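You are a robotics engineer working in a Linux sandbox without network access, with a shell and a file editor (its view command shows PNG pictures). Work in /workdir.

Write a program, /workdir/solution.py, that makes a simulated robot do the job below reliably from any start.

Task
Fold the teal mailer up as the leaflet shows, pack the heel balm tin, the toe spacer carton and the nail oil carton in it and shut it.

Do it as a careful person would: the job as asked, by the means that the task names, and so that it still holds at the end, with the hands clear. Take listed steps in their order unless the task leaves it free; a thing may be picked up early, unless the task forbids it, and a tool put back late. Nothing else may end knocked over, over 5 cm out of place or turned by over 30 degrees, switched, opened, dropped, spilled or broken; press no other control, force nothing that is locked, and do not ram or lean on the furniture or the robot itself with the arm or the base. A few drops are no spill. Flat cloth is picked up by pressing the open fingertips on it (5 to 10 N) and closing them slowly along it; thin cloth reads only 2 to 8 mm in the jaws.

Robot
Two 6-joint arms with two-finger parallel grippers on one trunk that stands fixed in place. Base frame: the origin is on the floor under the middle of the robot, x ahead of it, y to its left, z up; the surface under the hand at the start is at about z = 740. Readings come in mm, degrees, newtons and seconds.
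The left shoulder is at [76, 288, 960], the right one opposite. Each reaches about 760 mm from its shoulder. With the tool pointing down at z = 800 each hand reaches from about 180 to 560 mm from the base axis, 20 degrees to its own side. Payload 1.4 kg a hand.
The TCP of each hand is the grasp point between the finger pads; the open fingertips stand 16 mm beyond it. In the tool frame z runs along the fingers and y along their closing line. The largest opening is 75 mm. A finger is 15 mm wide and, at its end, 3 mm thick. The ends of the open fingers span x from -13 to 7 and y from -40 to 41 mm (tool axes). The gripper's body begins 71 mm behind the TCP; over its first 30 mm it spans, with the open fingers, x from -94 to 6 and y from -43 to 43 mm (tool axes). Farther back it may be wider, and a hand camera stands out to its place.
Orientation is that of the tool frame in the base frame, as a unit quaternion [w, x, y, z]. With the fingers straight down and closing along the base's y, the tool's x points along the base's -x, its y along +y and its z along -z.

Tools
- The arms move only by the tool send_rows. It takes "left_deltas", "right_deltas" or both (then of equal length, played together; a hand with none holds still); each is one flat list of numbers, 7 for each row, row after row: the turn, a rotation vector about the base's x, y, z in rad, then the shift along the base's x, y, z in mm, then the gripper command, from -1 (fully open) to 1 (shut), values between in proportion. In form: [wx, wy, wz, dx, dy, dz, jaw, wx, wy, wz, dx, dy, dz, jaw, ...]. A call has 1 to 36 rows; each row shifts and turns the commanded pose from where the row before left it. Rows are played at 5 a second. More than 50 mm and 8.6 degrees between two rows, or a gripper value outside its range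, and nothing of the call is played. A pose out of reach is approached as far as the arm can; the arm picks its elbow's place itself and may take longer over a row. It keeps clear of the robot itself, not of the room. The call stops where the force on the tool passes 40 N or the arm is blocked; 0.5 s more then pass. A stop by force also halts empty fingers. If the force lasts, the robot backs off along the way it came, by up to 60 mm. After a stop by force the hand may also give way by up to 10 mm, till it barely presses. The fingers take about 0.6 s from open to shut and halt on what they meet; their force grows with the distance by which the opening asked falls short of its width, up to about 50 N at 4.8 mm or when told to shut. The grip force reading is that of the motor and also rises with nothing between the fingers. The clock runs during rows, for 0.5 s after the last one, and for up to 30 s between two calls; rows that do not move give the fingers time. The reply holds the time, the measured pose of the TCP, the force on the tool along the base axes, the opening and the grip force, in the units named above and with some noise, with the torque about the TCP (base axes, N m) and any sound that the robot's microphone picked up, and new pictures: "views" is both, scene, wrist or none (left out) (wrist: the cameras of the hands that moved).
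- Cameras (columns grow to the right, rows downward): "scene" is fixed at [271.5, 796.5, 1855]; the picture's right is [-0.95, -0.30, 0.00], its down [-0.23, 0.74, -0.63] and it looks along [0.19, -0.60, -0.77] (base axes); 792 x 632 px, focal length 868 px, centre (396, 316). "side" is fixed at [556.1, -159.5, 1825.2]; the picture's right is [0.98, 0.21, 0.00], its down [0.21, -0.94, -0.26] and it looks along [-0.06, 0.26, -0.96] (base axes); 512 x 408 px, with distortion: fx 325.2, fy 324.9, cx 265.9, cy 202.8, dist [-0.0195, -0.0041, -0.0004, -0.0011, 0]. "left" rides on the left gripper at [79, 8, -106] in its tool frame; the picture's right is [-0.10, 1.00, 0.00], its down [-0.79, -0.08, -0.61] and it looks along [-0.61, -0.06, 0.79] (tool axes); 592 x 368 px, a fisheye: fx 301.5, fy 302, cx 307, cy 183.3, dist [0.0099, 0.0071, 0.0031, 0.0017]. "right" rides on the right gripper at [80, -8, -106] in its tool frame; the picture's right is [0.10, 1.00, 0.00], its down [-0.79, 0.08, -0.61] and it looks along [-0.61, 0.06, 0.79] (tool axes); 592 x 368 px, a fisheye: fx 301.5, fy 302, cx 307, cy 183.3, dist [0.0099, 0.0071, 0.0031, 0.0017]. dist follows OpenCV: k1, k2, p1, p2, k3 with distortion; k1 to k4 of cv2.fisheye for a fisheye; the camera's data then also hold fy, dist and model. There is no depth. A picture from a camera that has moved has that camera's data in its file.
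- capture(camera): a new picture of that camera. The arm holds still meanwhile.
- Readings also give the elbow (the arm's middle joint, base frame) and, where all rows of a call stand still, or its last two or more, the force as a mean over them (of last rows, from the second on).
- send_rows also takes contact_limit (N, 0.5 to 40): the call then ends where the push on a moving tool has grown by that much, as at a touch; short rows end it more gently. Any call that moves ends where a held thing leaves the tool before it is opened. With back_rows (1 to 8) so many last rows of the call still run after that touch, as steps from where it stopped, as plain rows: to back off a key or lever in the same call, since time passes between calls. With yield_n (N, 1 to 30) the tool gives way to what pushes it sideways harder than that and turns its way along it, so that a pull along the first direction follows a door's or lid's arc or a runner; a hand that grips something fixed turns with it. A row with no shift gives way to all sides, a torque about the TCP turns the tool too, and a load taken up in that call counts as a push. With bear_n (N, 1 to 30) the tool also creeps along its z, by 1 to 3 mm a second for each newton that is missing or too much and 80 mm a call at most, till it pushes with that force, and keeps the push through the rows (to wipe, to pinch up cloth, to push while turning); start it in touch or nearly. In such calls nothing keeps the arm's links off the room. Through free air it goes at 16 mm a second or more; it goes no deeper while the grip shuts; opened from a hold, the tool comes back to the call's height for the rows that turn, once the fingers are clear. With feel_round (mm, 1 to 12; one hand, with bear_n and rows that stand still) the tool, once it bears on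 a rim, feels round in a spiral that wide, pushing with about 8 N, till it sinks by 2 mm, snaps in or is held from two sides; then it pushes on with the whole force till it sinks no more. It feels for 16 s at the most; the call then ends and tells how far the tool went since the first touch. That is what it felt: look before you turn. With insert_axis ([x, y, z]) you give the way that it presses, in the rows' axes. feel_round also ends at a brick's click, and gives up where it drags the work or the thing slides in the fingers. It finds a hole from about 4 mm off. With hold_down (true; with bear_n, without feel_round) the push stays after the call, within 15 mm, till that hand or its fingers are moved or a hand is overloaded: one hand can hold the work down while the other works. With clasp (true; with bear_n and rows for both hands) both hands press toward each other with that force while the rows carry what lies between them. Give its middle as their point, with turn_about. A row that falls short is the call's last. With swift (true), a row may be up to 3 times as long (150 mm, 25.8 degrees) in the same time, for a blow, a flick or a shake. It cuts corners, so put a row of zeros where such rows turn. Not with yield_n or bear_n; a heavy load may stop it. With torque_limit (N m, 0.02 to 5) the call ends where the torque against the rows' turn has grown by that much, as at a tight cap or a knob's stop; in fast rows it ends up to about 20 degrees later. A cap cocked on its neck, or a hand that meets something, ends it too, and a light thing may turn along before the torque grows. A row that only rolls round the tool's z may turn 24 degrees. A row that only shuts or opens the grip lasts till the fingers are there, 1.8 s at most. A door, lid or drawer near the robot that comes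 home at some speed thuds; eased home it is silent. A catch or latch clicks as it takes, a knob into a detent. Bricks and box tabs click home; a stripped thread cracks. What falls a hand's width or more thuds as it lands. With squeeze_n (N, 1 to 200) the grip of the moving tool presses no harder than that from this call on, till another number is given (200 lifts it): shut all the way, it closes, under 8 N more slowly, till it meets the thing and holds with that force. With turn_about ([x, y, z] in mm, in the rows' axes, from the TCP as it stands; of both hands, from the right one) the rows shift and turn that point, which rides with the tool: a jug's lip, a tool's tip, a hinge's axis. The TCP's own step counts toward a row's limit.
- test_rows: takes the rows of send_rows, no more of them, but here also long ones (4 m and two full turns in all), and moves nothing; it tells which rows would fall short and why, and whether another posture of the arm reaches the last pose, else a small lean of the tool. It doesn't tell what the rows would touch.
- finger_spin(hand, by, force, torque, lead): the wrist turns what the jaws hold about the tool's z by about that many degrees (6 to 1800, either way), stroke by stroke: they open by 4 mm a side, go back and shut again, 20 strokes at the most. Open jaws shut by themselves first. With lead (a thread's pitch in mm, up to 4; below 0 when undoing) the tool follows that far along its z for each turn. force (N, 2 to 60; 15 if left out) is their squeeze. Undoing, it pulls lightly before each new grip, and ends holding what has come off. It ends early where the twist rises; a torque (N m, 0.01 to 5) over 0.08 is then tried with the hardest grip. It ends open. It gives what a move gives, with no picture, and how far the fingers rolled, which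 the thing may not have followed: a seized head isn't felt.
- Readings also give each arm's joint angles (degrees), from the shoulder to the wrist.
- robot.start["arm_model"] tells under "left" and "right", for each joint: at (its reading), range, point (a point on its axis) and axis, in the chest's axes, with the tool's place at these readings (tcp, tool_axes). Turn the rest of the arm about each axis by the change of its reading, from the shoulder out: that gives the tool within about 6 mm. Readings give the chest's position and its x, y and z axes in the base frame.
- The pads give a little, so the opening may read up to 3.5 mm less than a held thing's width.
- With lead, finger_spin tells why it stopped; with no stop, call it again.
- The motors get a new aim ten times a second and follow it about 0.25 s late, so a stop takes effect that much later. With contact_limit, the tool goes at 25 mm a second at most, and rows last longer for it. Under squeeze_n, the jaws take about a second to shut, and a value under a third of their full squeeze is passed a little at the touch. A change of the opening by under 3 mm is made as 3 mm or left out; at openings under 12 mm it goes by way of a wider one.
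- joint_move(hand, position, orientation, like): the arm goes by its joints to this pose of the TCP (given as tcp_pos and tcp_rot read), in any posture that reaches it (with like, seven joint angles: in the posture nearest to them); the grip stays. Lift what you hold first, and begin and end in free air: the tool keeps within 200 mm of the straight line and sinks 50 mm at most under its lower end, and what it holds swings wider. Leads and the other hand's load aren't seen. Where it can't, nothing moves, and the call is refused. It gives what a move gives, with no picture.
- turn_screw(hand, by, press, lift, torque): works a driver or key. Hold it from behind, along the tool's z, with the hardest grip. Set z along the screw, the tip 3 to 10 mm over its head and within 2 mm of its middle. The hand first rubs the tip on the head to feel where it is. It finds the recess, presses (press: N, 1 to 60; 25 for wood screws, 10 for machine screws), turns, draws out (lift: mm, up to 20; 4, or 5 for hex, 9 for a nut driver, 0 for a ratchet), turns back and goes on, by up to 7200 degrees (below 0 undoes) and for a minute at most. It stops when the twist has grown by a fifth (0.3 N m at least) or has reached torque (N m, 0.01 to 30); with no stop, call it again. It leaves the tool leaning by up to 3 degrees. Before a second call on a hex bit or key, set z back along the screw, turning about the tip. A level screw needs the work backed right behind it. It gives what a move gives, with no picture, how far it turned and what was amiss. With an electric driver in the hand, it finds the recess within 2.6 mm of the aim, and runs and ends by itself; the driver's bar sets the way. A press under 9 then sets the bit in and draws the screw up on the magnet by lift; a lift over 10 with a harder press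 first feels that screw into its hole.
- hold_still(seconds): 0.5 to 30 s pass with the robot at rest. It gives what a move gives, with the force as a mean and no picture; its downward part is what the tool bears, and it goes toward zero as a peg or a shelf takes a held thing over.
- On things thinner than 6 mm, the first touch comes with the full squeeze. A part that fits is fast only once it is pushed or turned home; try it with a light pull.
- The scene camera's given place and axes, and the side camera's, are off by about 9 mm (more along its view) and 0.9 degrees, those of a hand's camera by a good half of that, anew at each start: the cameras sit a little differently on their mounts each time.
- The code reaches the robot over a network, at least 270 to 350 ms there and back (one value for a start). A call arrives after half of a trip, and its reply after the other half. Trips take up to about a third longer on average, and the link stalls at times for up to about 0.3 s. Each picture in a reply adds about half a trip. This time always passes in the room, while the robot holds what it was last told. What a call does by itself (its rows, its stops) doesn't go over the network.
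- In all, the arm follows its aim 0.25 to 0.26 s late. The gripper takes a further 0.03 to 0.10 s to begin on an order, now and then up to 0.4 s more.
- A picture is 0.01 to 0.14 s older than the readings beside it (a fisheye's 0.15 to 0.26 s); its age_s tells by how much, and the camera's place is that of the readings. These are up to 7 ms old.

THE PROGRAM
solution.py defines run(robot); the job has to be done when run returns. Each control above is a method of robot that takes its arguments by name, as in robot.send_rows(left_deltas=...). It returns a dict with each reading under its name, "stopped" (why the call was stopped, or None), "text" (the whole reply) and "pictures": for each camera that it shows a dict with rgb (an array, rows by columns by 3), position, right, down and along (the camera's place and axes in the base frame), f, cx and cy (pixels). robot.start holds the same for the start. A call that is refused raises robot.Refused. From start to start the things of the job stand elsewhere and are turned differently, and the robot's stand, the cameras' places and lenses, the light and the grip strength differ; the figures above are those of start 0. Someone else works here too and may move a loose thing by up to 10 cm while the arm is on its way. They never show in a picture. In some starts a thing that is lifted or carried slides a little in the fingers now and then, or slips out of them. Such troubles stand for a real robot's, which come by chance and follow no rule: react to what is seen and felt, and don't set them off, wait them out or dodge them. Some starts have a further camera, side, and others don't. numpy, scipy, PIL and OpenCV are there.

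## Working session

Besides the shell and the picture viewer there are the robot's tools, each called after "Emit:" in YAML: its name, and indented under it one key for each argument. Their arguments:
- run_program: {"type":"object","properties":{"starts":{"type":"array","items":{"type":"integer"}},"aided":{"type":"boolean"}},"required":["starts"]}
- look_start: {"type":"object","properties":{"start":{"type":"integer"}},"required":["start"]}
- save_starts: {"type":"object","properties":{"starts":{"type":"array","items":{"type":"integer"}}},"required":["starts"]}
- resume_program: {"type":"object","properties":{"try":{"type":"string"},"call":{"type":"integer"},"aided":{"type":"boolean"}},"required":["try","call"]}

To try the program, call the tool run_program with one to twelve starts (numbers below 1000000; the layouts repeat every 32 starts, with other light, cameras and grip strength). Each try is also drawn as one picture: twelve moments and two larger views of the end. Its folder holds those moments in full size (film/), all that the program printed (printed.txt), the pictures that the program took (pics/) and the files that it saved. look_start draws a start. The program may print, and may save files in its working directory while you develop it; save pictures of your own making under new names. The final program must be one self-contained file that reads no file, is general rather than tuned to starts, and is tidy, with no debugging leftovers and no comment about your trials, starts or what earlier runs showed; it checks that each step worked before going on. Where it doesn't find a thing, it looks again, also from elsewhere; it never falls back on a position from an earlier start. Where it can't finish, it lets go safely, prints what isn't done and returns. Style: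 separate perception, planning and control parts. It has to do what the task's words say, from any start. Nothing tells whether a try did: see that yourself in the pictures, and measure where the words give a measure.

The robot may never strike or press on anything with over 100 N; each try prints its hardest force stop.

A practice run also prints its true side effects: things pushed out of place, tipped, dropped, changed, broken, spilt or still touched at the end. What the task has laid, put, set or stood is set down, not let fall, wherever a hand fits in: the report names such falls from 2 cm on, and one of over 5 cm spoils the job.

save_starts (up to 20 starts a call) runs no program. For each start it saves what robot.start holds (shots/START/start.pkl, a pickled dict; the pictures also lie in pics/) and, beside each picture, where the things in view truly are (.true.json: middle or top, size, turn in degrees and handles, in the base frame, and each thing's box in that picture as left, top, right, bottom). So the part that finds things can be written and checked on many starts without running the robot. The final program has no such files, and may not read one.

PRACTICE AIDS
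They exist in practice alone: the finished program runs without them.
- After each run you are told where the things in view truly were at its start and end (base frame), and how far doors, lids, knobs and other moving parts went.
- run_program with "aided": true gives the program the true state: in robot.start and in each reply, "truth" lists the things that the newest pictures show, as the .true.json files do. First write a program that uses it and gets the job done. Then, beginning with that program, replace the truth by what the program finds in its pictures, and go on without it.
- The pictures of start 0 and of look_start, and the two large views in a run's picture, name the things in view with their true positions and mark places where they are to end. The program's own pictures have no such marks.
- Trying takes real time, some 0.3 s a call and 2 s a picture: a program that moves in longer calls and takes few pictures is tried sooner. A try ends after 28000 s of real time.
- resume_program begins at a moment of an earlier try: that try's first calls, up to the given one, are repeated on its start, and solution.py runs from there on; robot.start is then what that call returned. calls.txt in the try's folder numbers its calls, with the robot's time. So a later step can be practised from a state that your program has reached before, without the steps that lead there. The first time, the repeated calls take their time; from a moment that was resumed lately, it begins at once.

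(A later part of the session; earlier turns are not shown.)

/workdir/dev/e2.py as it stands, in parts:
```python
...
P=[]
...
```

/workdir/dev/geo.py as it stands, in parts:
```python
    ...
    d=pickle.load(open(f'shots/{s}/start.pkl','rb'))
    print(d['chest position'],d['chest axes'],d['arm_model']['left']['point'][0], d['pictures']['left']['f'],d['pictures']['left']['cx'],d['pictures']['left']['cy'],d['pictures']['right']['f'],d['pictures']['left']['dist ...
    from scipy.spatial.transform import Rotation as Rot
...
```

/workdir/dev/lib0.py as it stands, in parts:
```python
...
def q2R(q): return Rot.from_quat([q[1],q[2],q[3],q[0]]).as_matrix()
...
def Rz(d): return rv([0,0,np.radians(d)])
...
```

View /workdir/v/a.png

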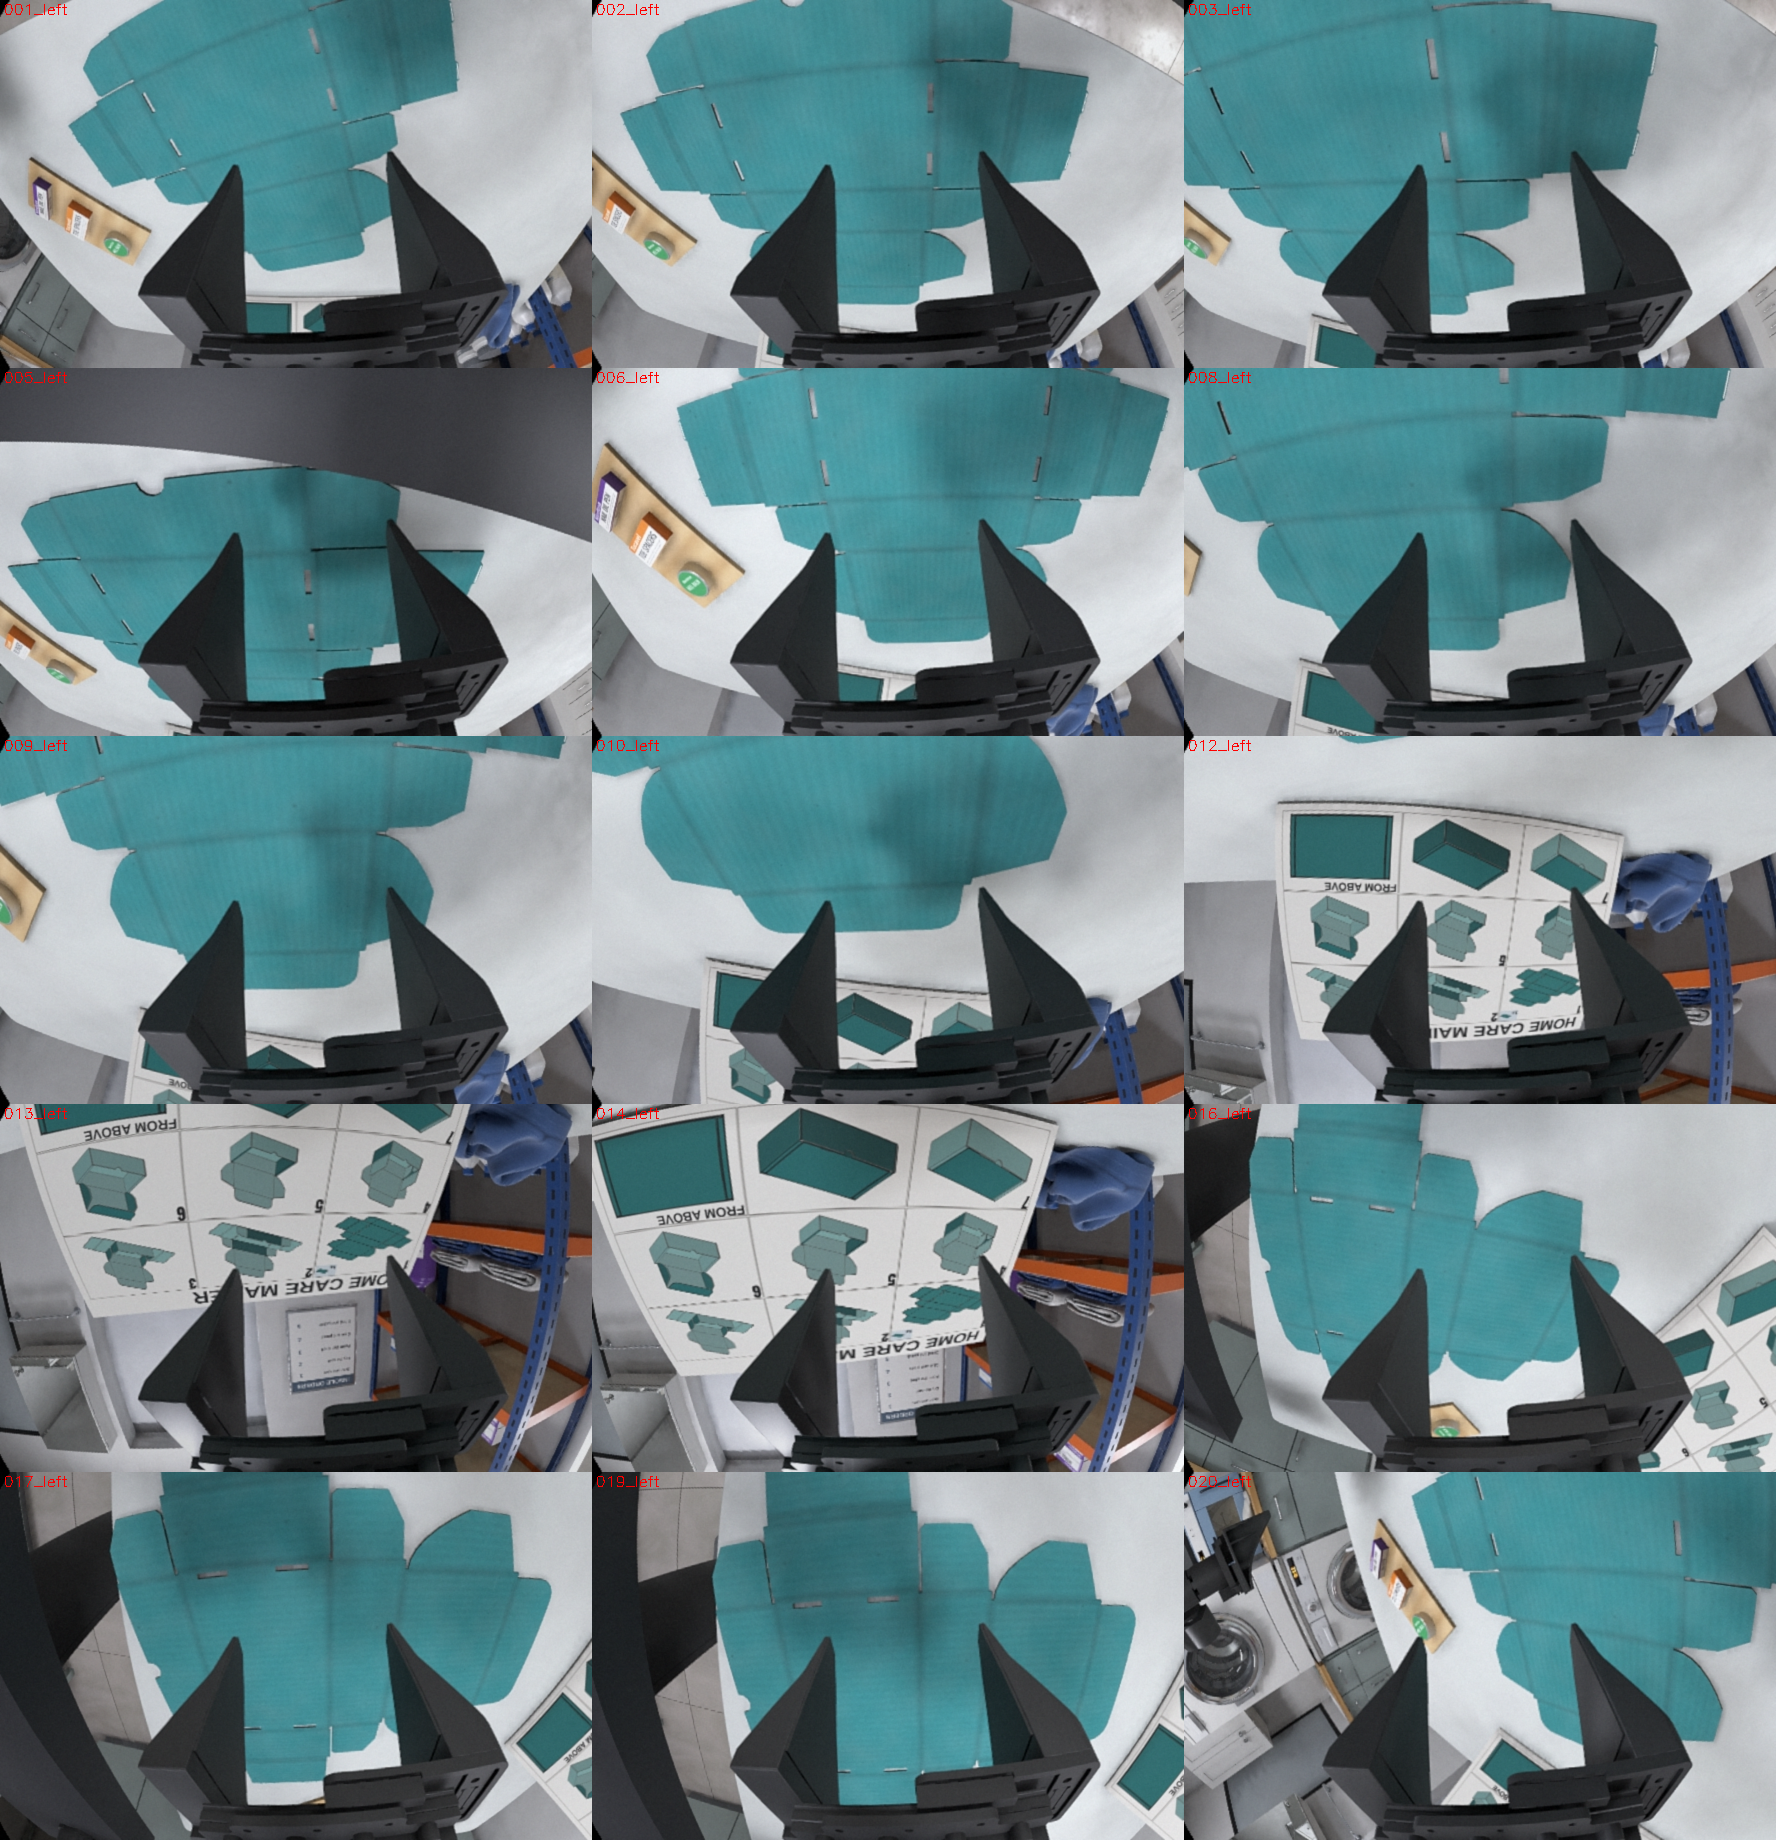

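View /workdir/v/b.png

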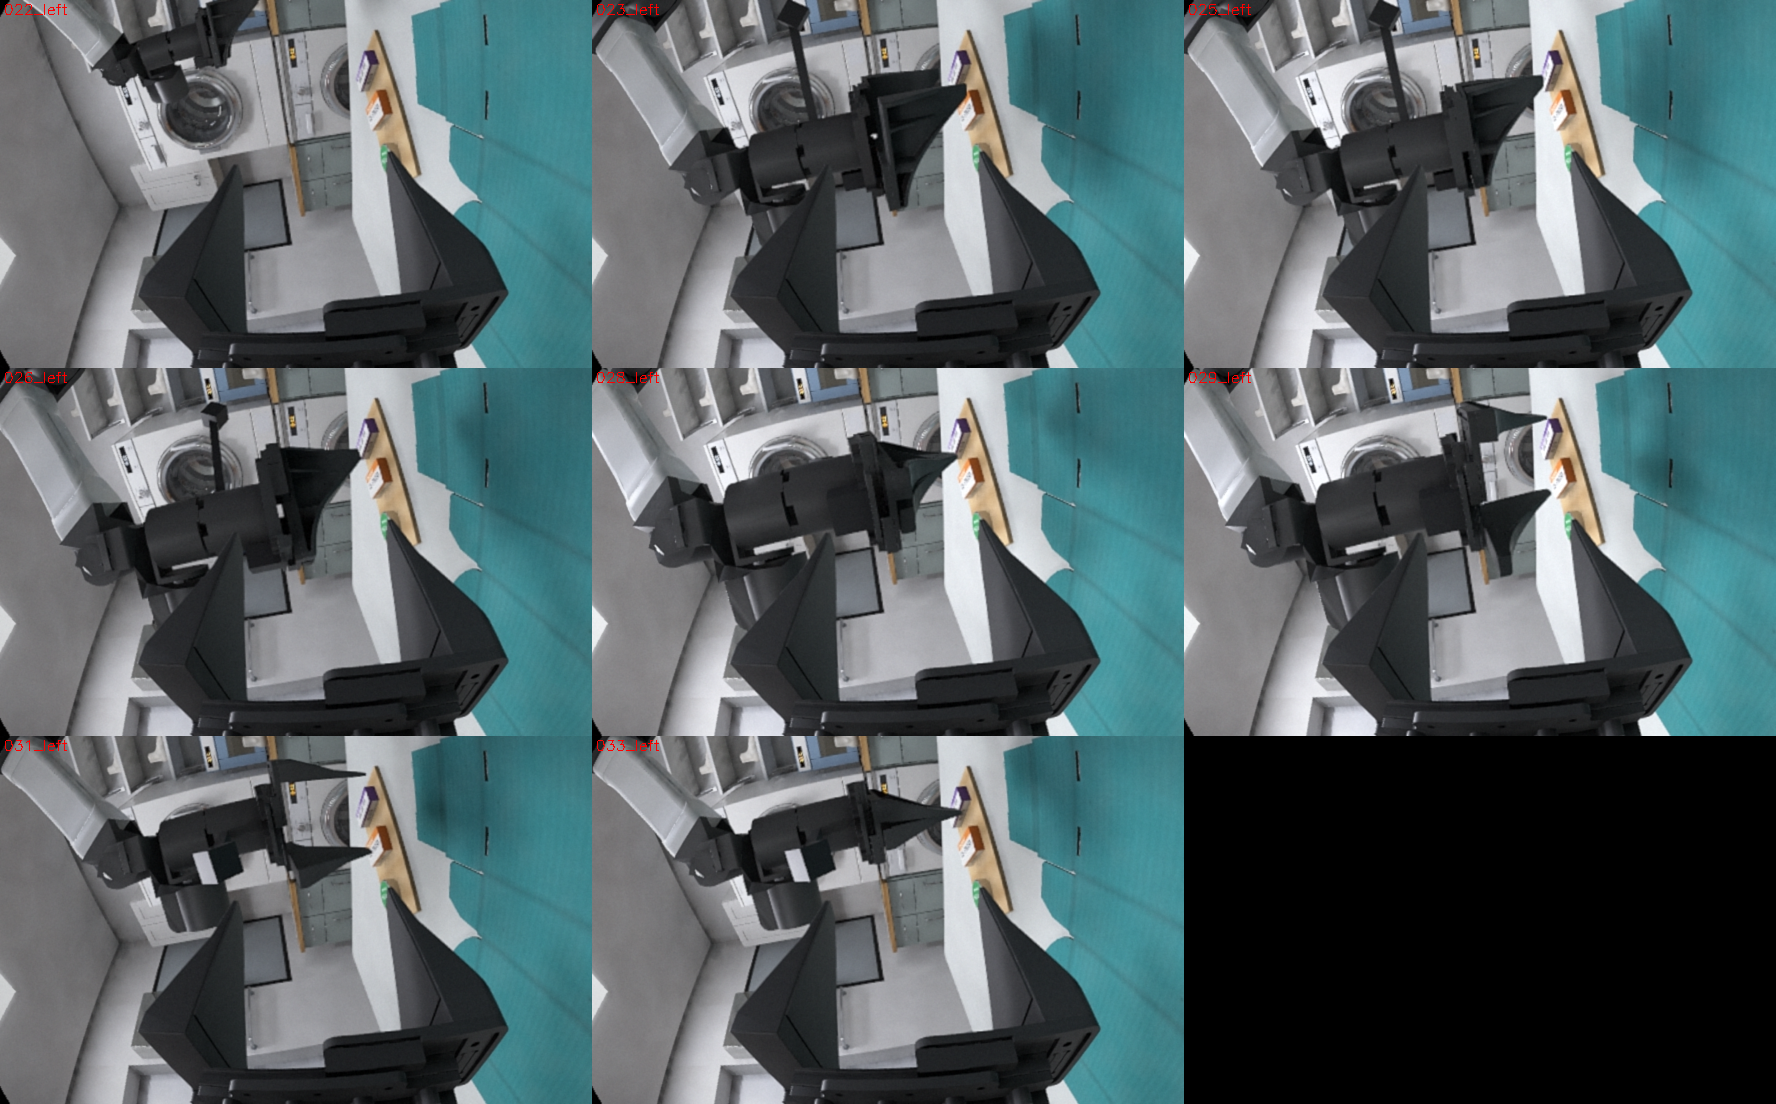

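```bash
cd /workdir; cat > dev/cam.py <<'E'
class Cam:
    def __init__(s,P):
        s.rgb=P['rgb']; s.pos=np.array(P['position'],float)
        U,_,V=np.linalg.svd(np.c_[P['right'],P['down'],P['along']]); s.R=U@V
        s.f=np.array([P['f'],P.get('fy',P['f'])]); s.c=np.array([P['cx'],P['cy']]); s.model=P.get('model'); s.k=np.array(P.get('dist',np.zeros(5)))
    def pix(s,X):
        if s.model=='fisheye':
            r=np.hypot(X[...,0],X[...,1])+1e-9; t=np.arctan2(r,X[...,2]); t2=t*t; k=s.k
            n=X[...,:2]*(t*(1+t2*(k[0]+t2*(k[1]+t2*(k[2]+t2*k[3]))))/r)[...,None]
        else:
            n=X[...,:2]/X[...,2:]
            if s.model:
                k=s.k; x,y=n[...,0],n[...,1]; r2=x*x+y*y; g=1+r2*(k[0]+r2*(k[1]+r2*k[4]))
                n=np.stack([x*g+2*k[2]*x*y+k[3]*(r2+2*x*x),y*g+k[2]*(r2+2*y*y)+2*k[3]*x*y],-1)
        return n*s.f+s.c-0.5
    def proj(s,X): return s.pix((np.asarray(X,float)-s.pos)@s.R)
    def rect(s,o,ex,ey,xr,yr,k):
        a,b=np.meshgrid(np.arange(xr[0],xr[1],1/k),np.arange(yr[0],yr[1],1/k))
        uv=s.proj(np.array(o)+a[...,None]*np.array(ex)+b[...,None]*np.array(ey)).astype(np.float32)
        return cv2.remap(s.rgb,uv[...,0],uv[...,1],cv2.INTER_CUBIC)
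def grid(im,xr,yr,k,st=10,lab=20):
    im=im.copy();ov=im.copy()
    for x in range(int(np.ceil(xr[0]/st))*st,xr[1],st):
        X=int((x-xr[0])*k); cv2.line(ov,(X,0),(X,im.shape[0]),(255,255,0),1)
        if x%lab==0: cv2.putText(im,str(x),(X+1,12),0,0.38,(255,0,0),1);cv2.putText(ov,str(x),(X+1,12),0,0.38,(255,0,0),1)
    for y in range(int(np.ceil(yr[0]/st))*st,yr[1],st):
        Y=int((y-yr[0])*k); cv2.line(ov,(0,Y),(im.shape[1],Y),(255,255,0),1)
        if y%lab==0: cv2.putText(im,str(y),(1,Y-1),0,0.38,(255,0,0),1);cv2.putText(ov,str(y),(1,Y-1),0,0.38,(255,0,0),1)
    return cv2.addWeighted(im,0.75,ov,0.25,0)
def wr(n,im): cv2.imwrite(n,im[...,::-1])
E
cat dev/lib0.py dev/kin.py dev/cam.py > dev/L.py; cat > /tmp/t.py <<'E'
import sys; sys.path.insert(0,'dev')
from L import *
L=pickle.load(open('runs/004_start0/log.pkl','rb'))
ims=[]
for i,ax,off in ((18,0,[0,8,0]),(20,1,[-30,0,0]),(22,1,[0,0,0]),(23,1,[0,0,0])):
    r=L[i]; c=Cam(r['pictures']['left']); c.rgb=(255*(c.rgb/255.)**0.5).astype(np.uint8)
    R=q2R(r['right_tcp_rot']); p=np.array(r['right_tcp_pos'])
    xr,yr=(-120,120),(-200,50)
    ims.append(grid(c.rect(p+R@off,R[:,ax],R[:,2],xr,yr,3),xr,yr,3))
wr('v/a.png',np.vstack([np.hstack(ims[:2]),np.hstack(ims[2:])]))
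c=Cam(L[12]['pictures']['left']); wr('v/b.png',cv2.resize(c.rgb[0:290,0:480][::-1,::-1],None,fx=3,fy=3,interpolation=cv2.INTER_CUBIC))
E
python3 /tmp/t.py
```

```text
(no output)
```

View /workdir/v/a.png

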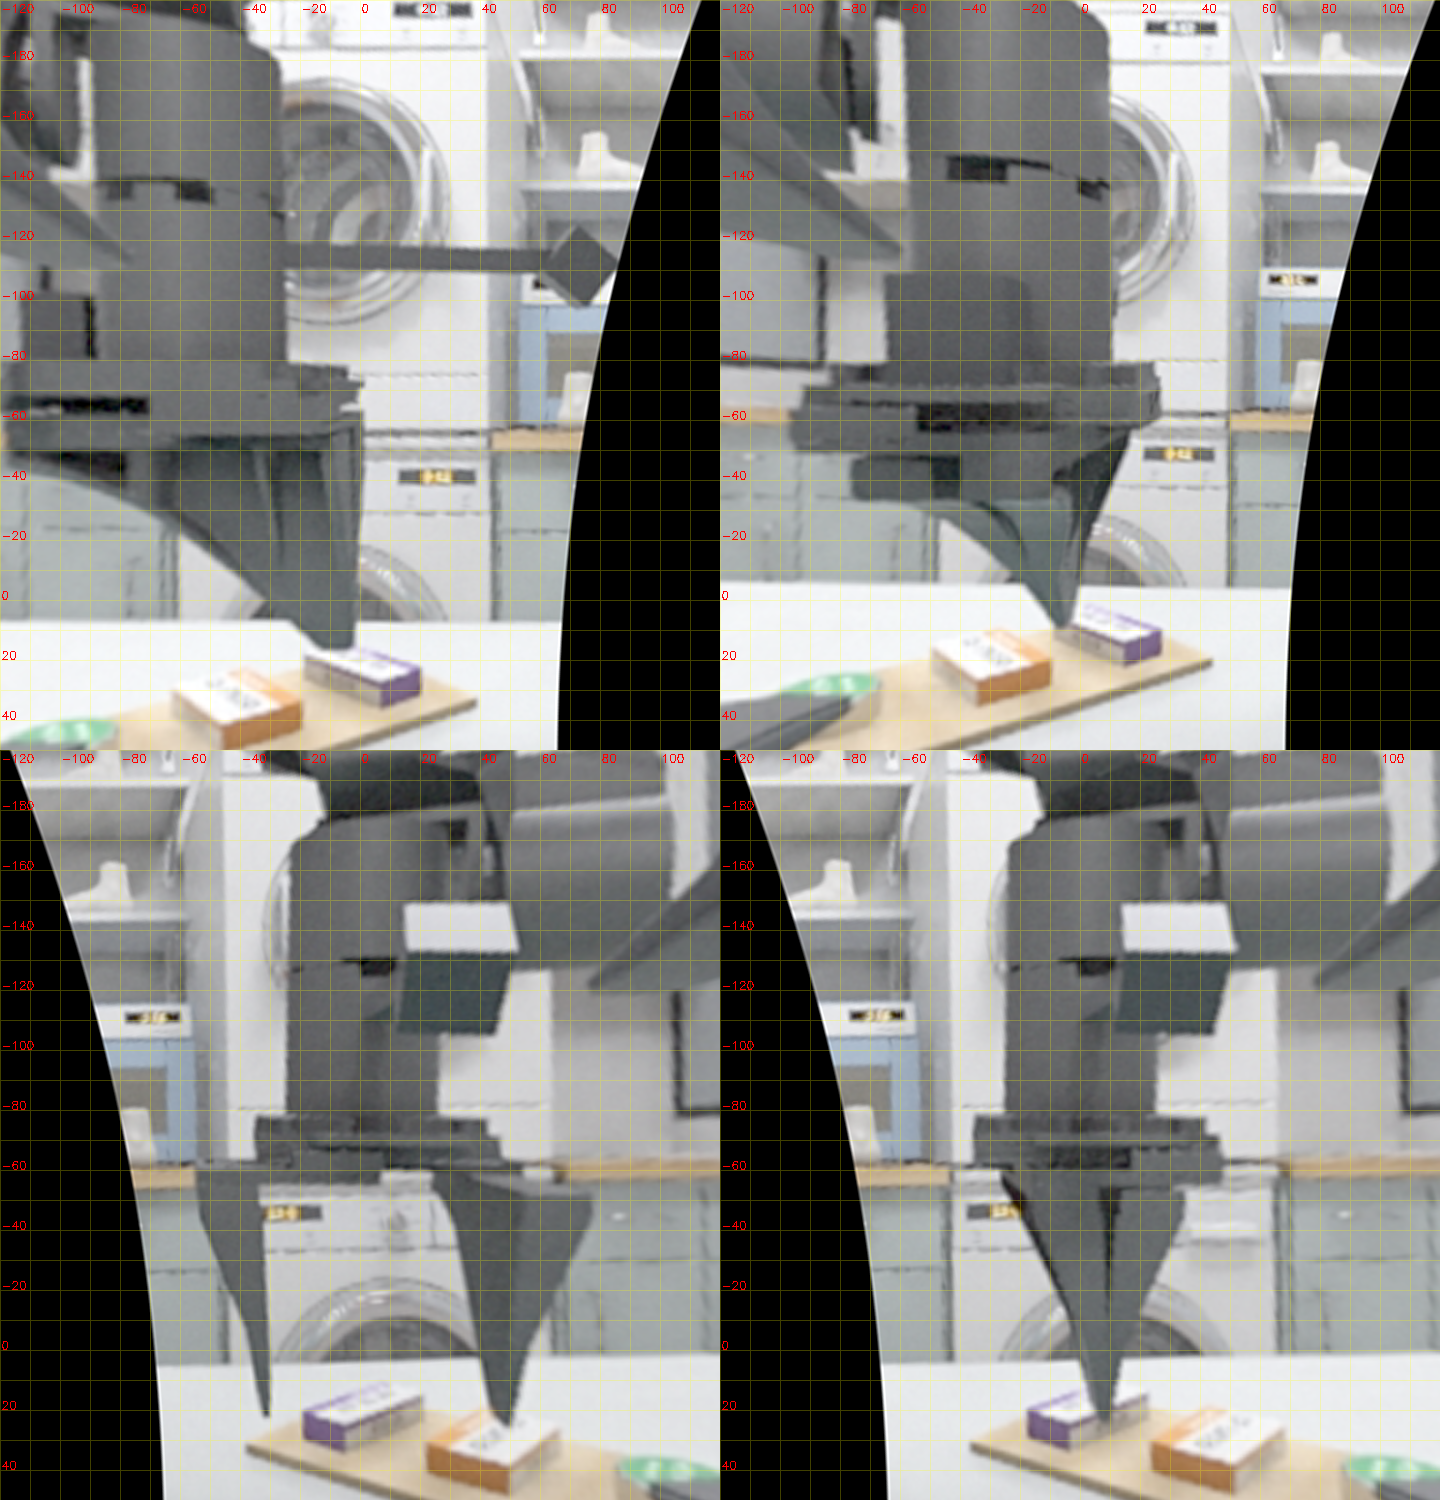

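View /workdir/v/b.png

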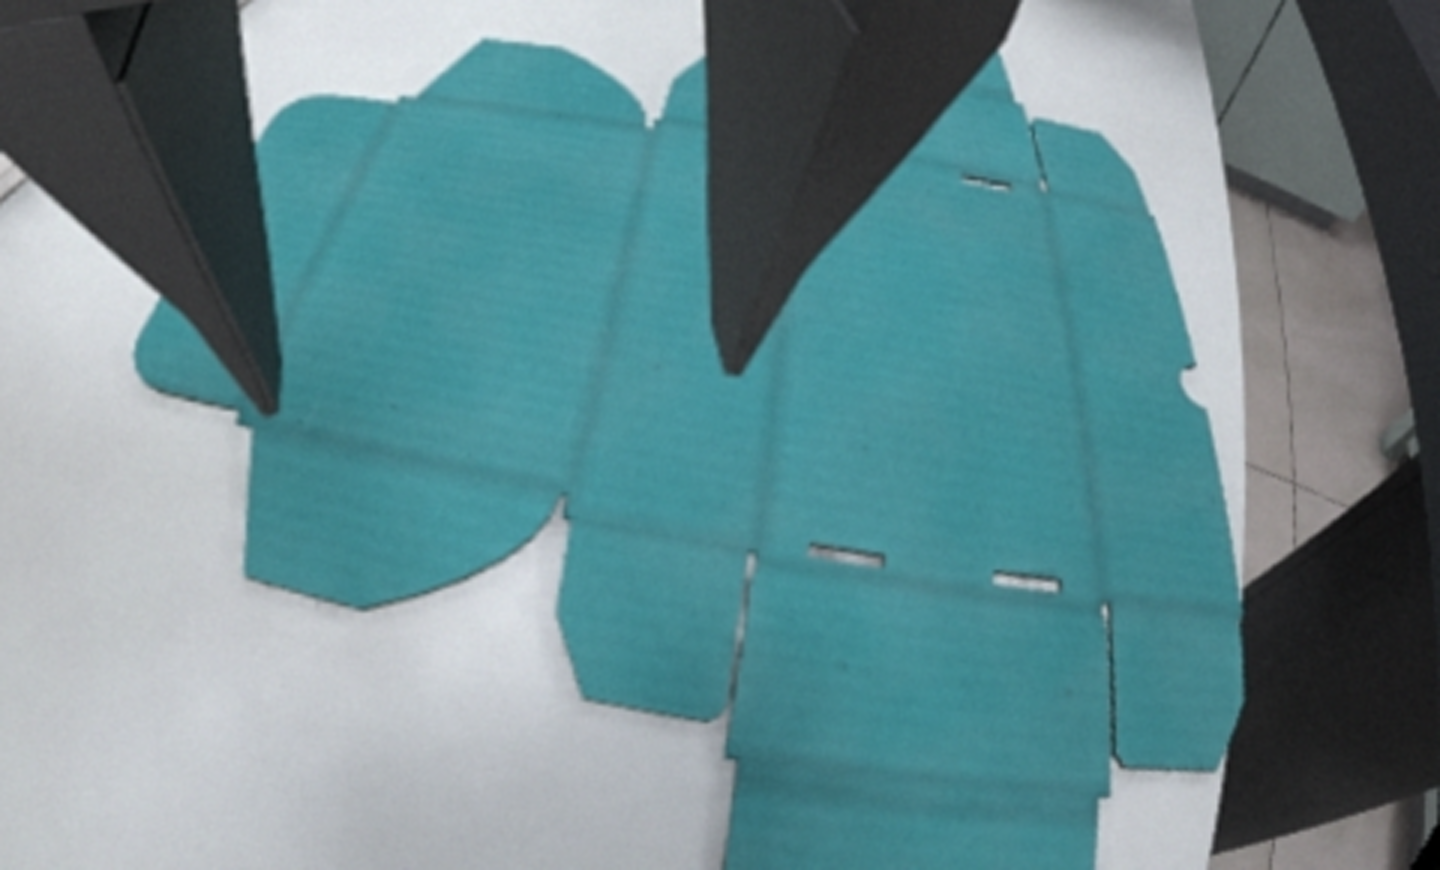

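```bash
cd /workdir; cat > /tmp/t.py <<'E'
import sys; sys.path.insert(0,'dev')
from L import *
d=pickle.load(open('shots/25/start.pkl','rb'))
c=Cam(d['pictures']['scene']); R=Rz(15)
xr,yr=(-140,320),(-250,250)
wr('v/a.png',grid(c.rect([460,90,742],R[:,0],R[:,1],xr,yr,3),xr,yr,3))
E
python3 /tmp/t.py
```

```text
(no output)
```

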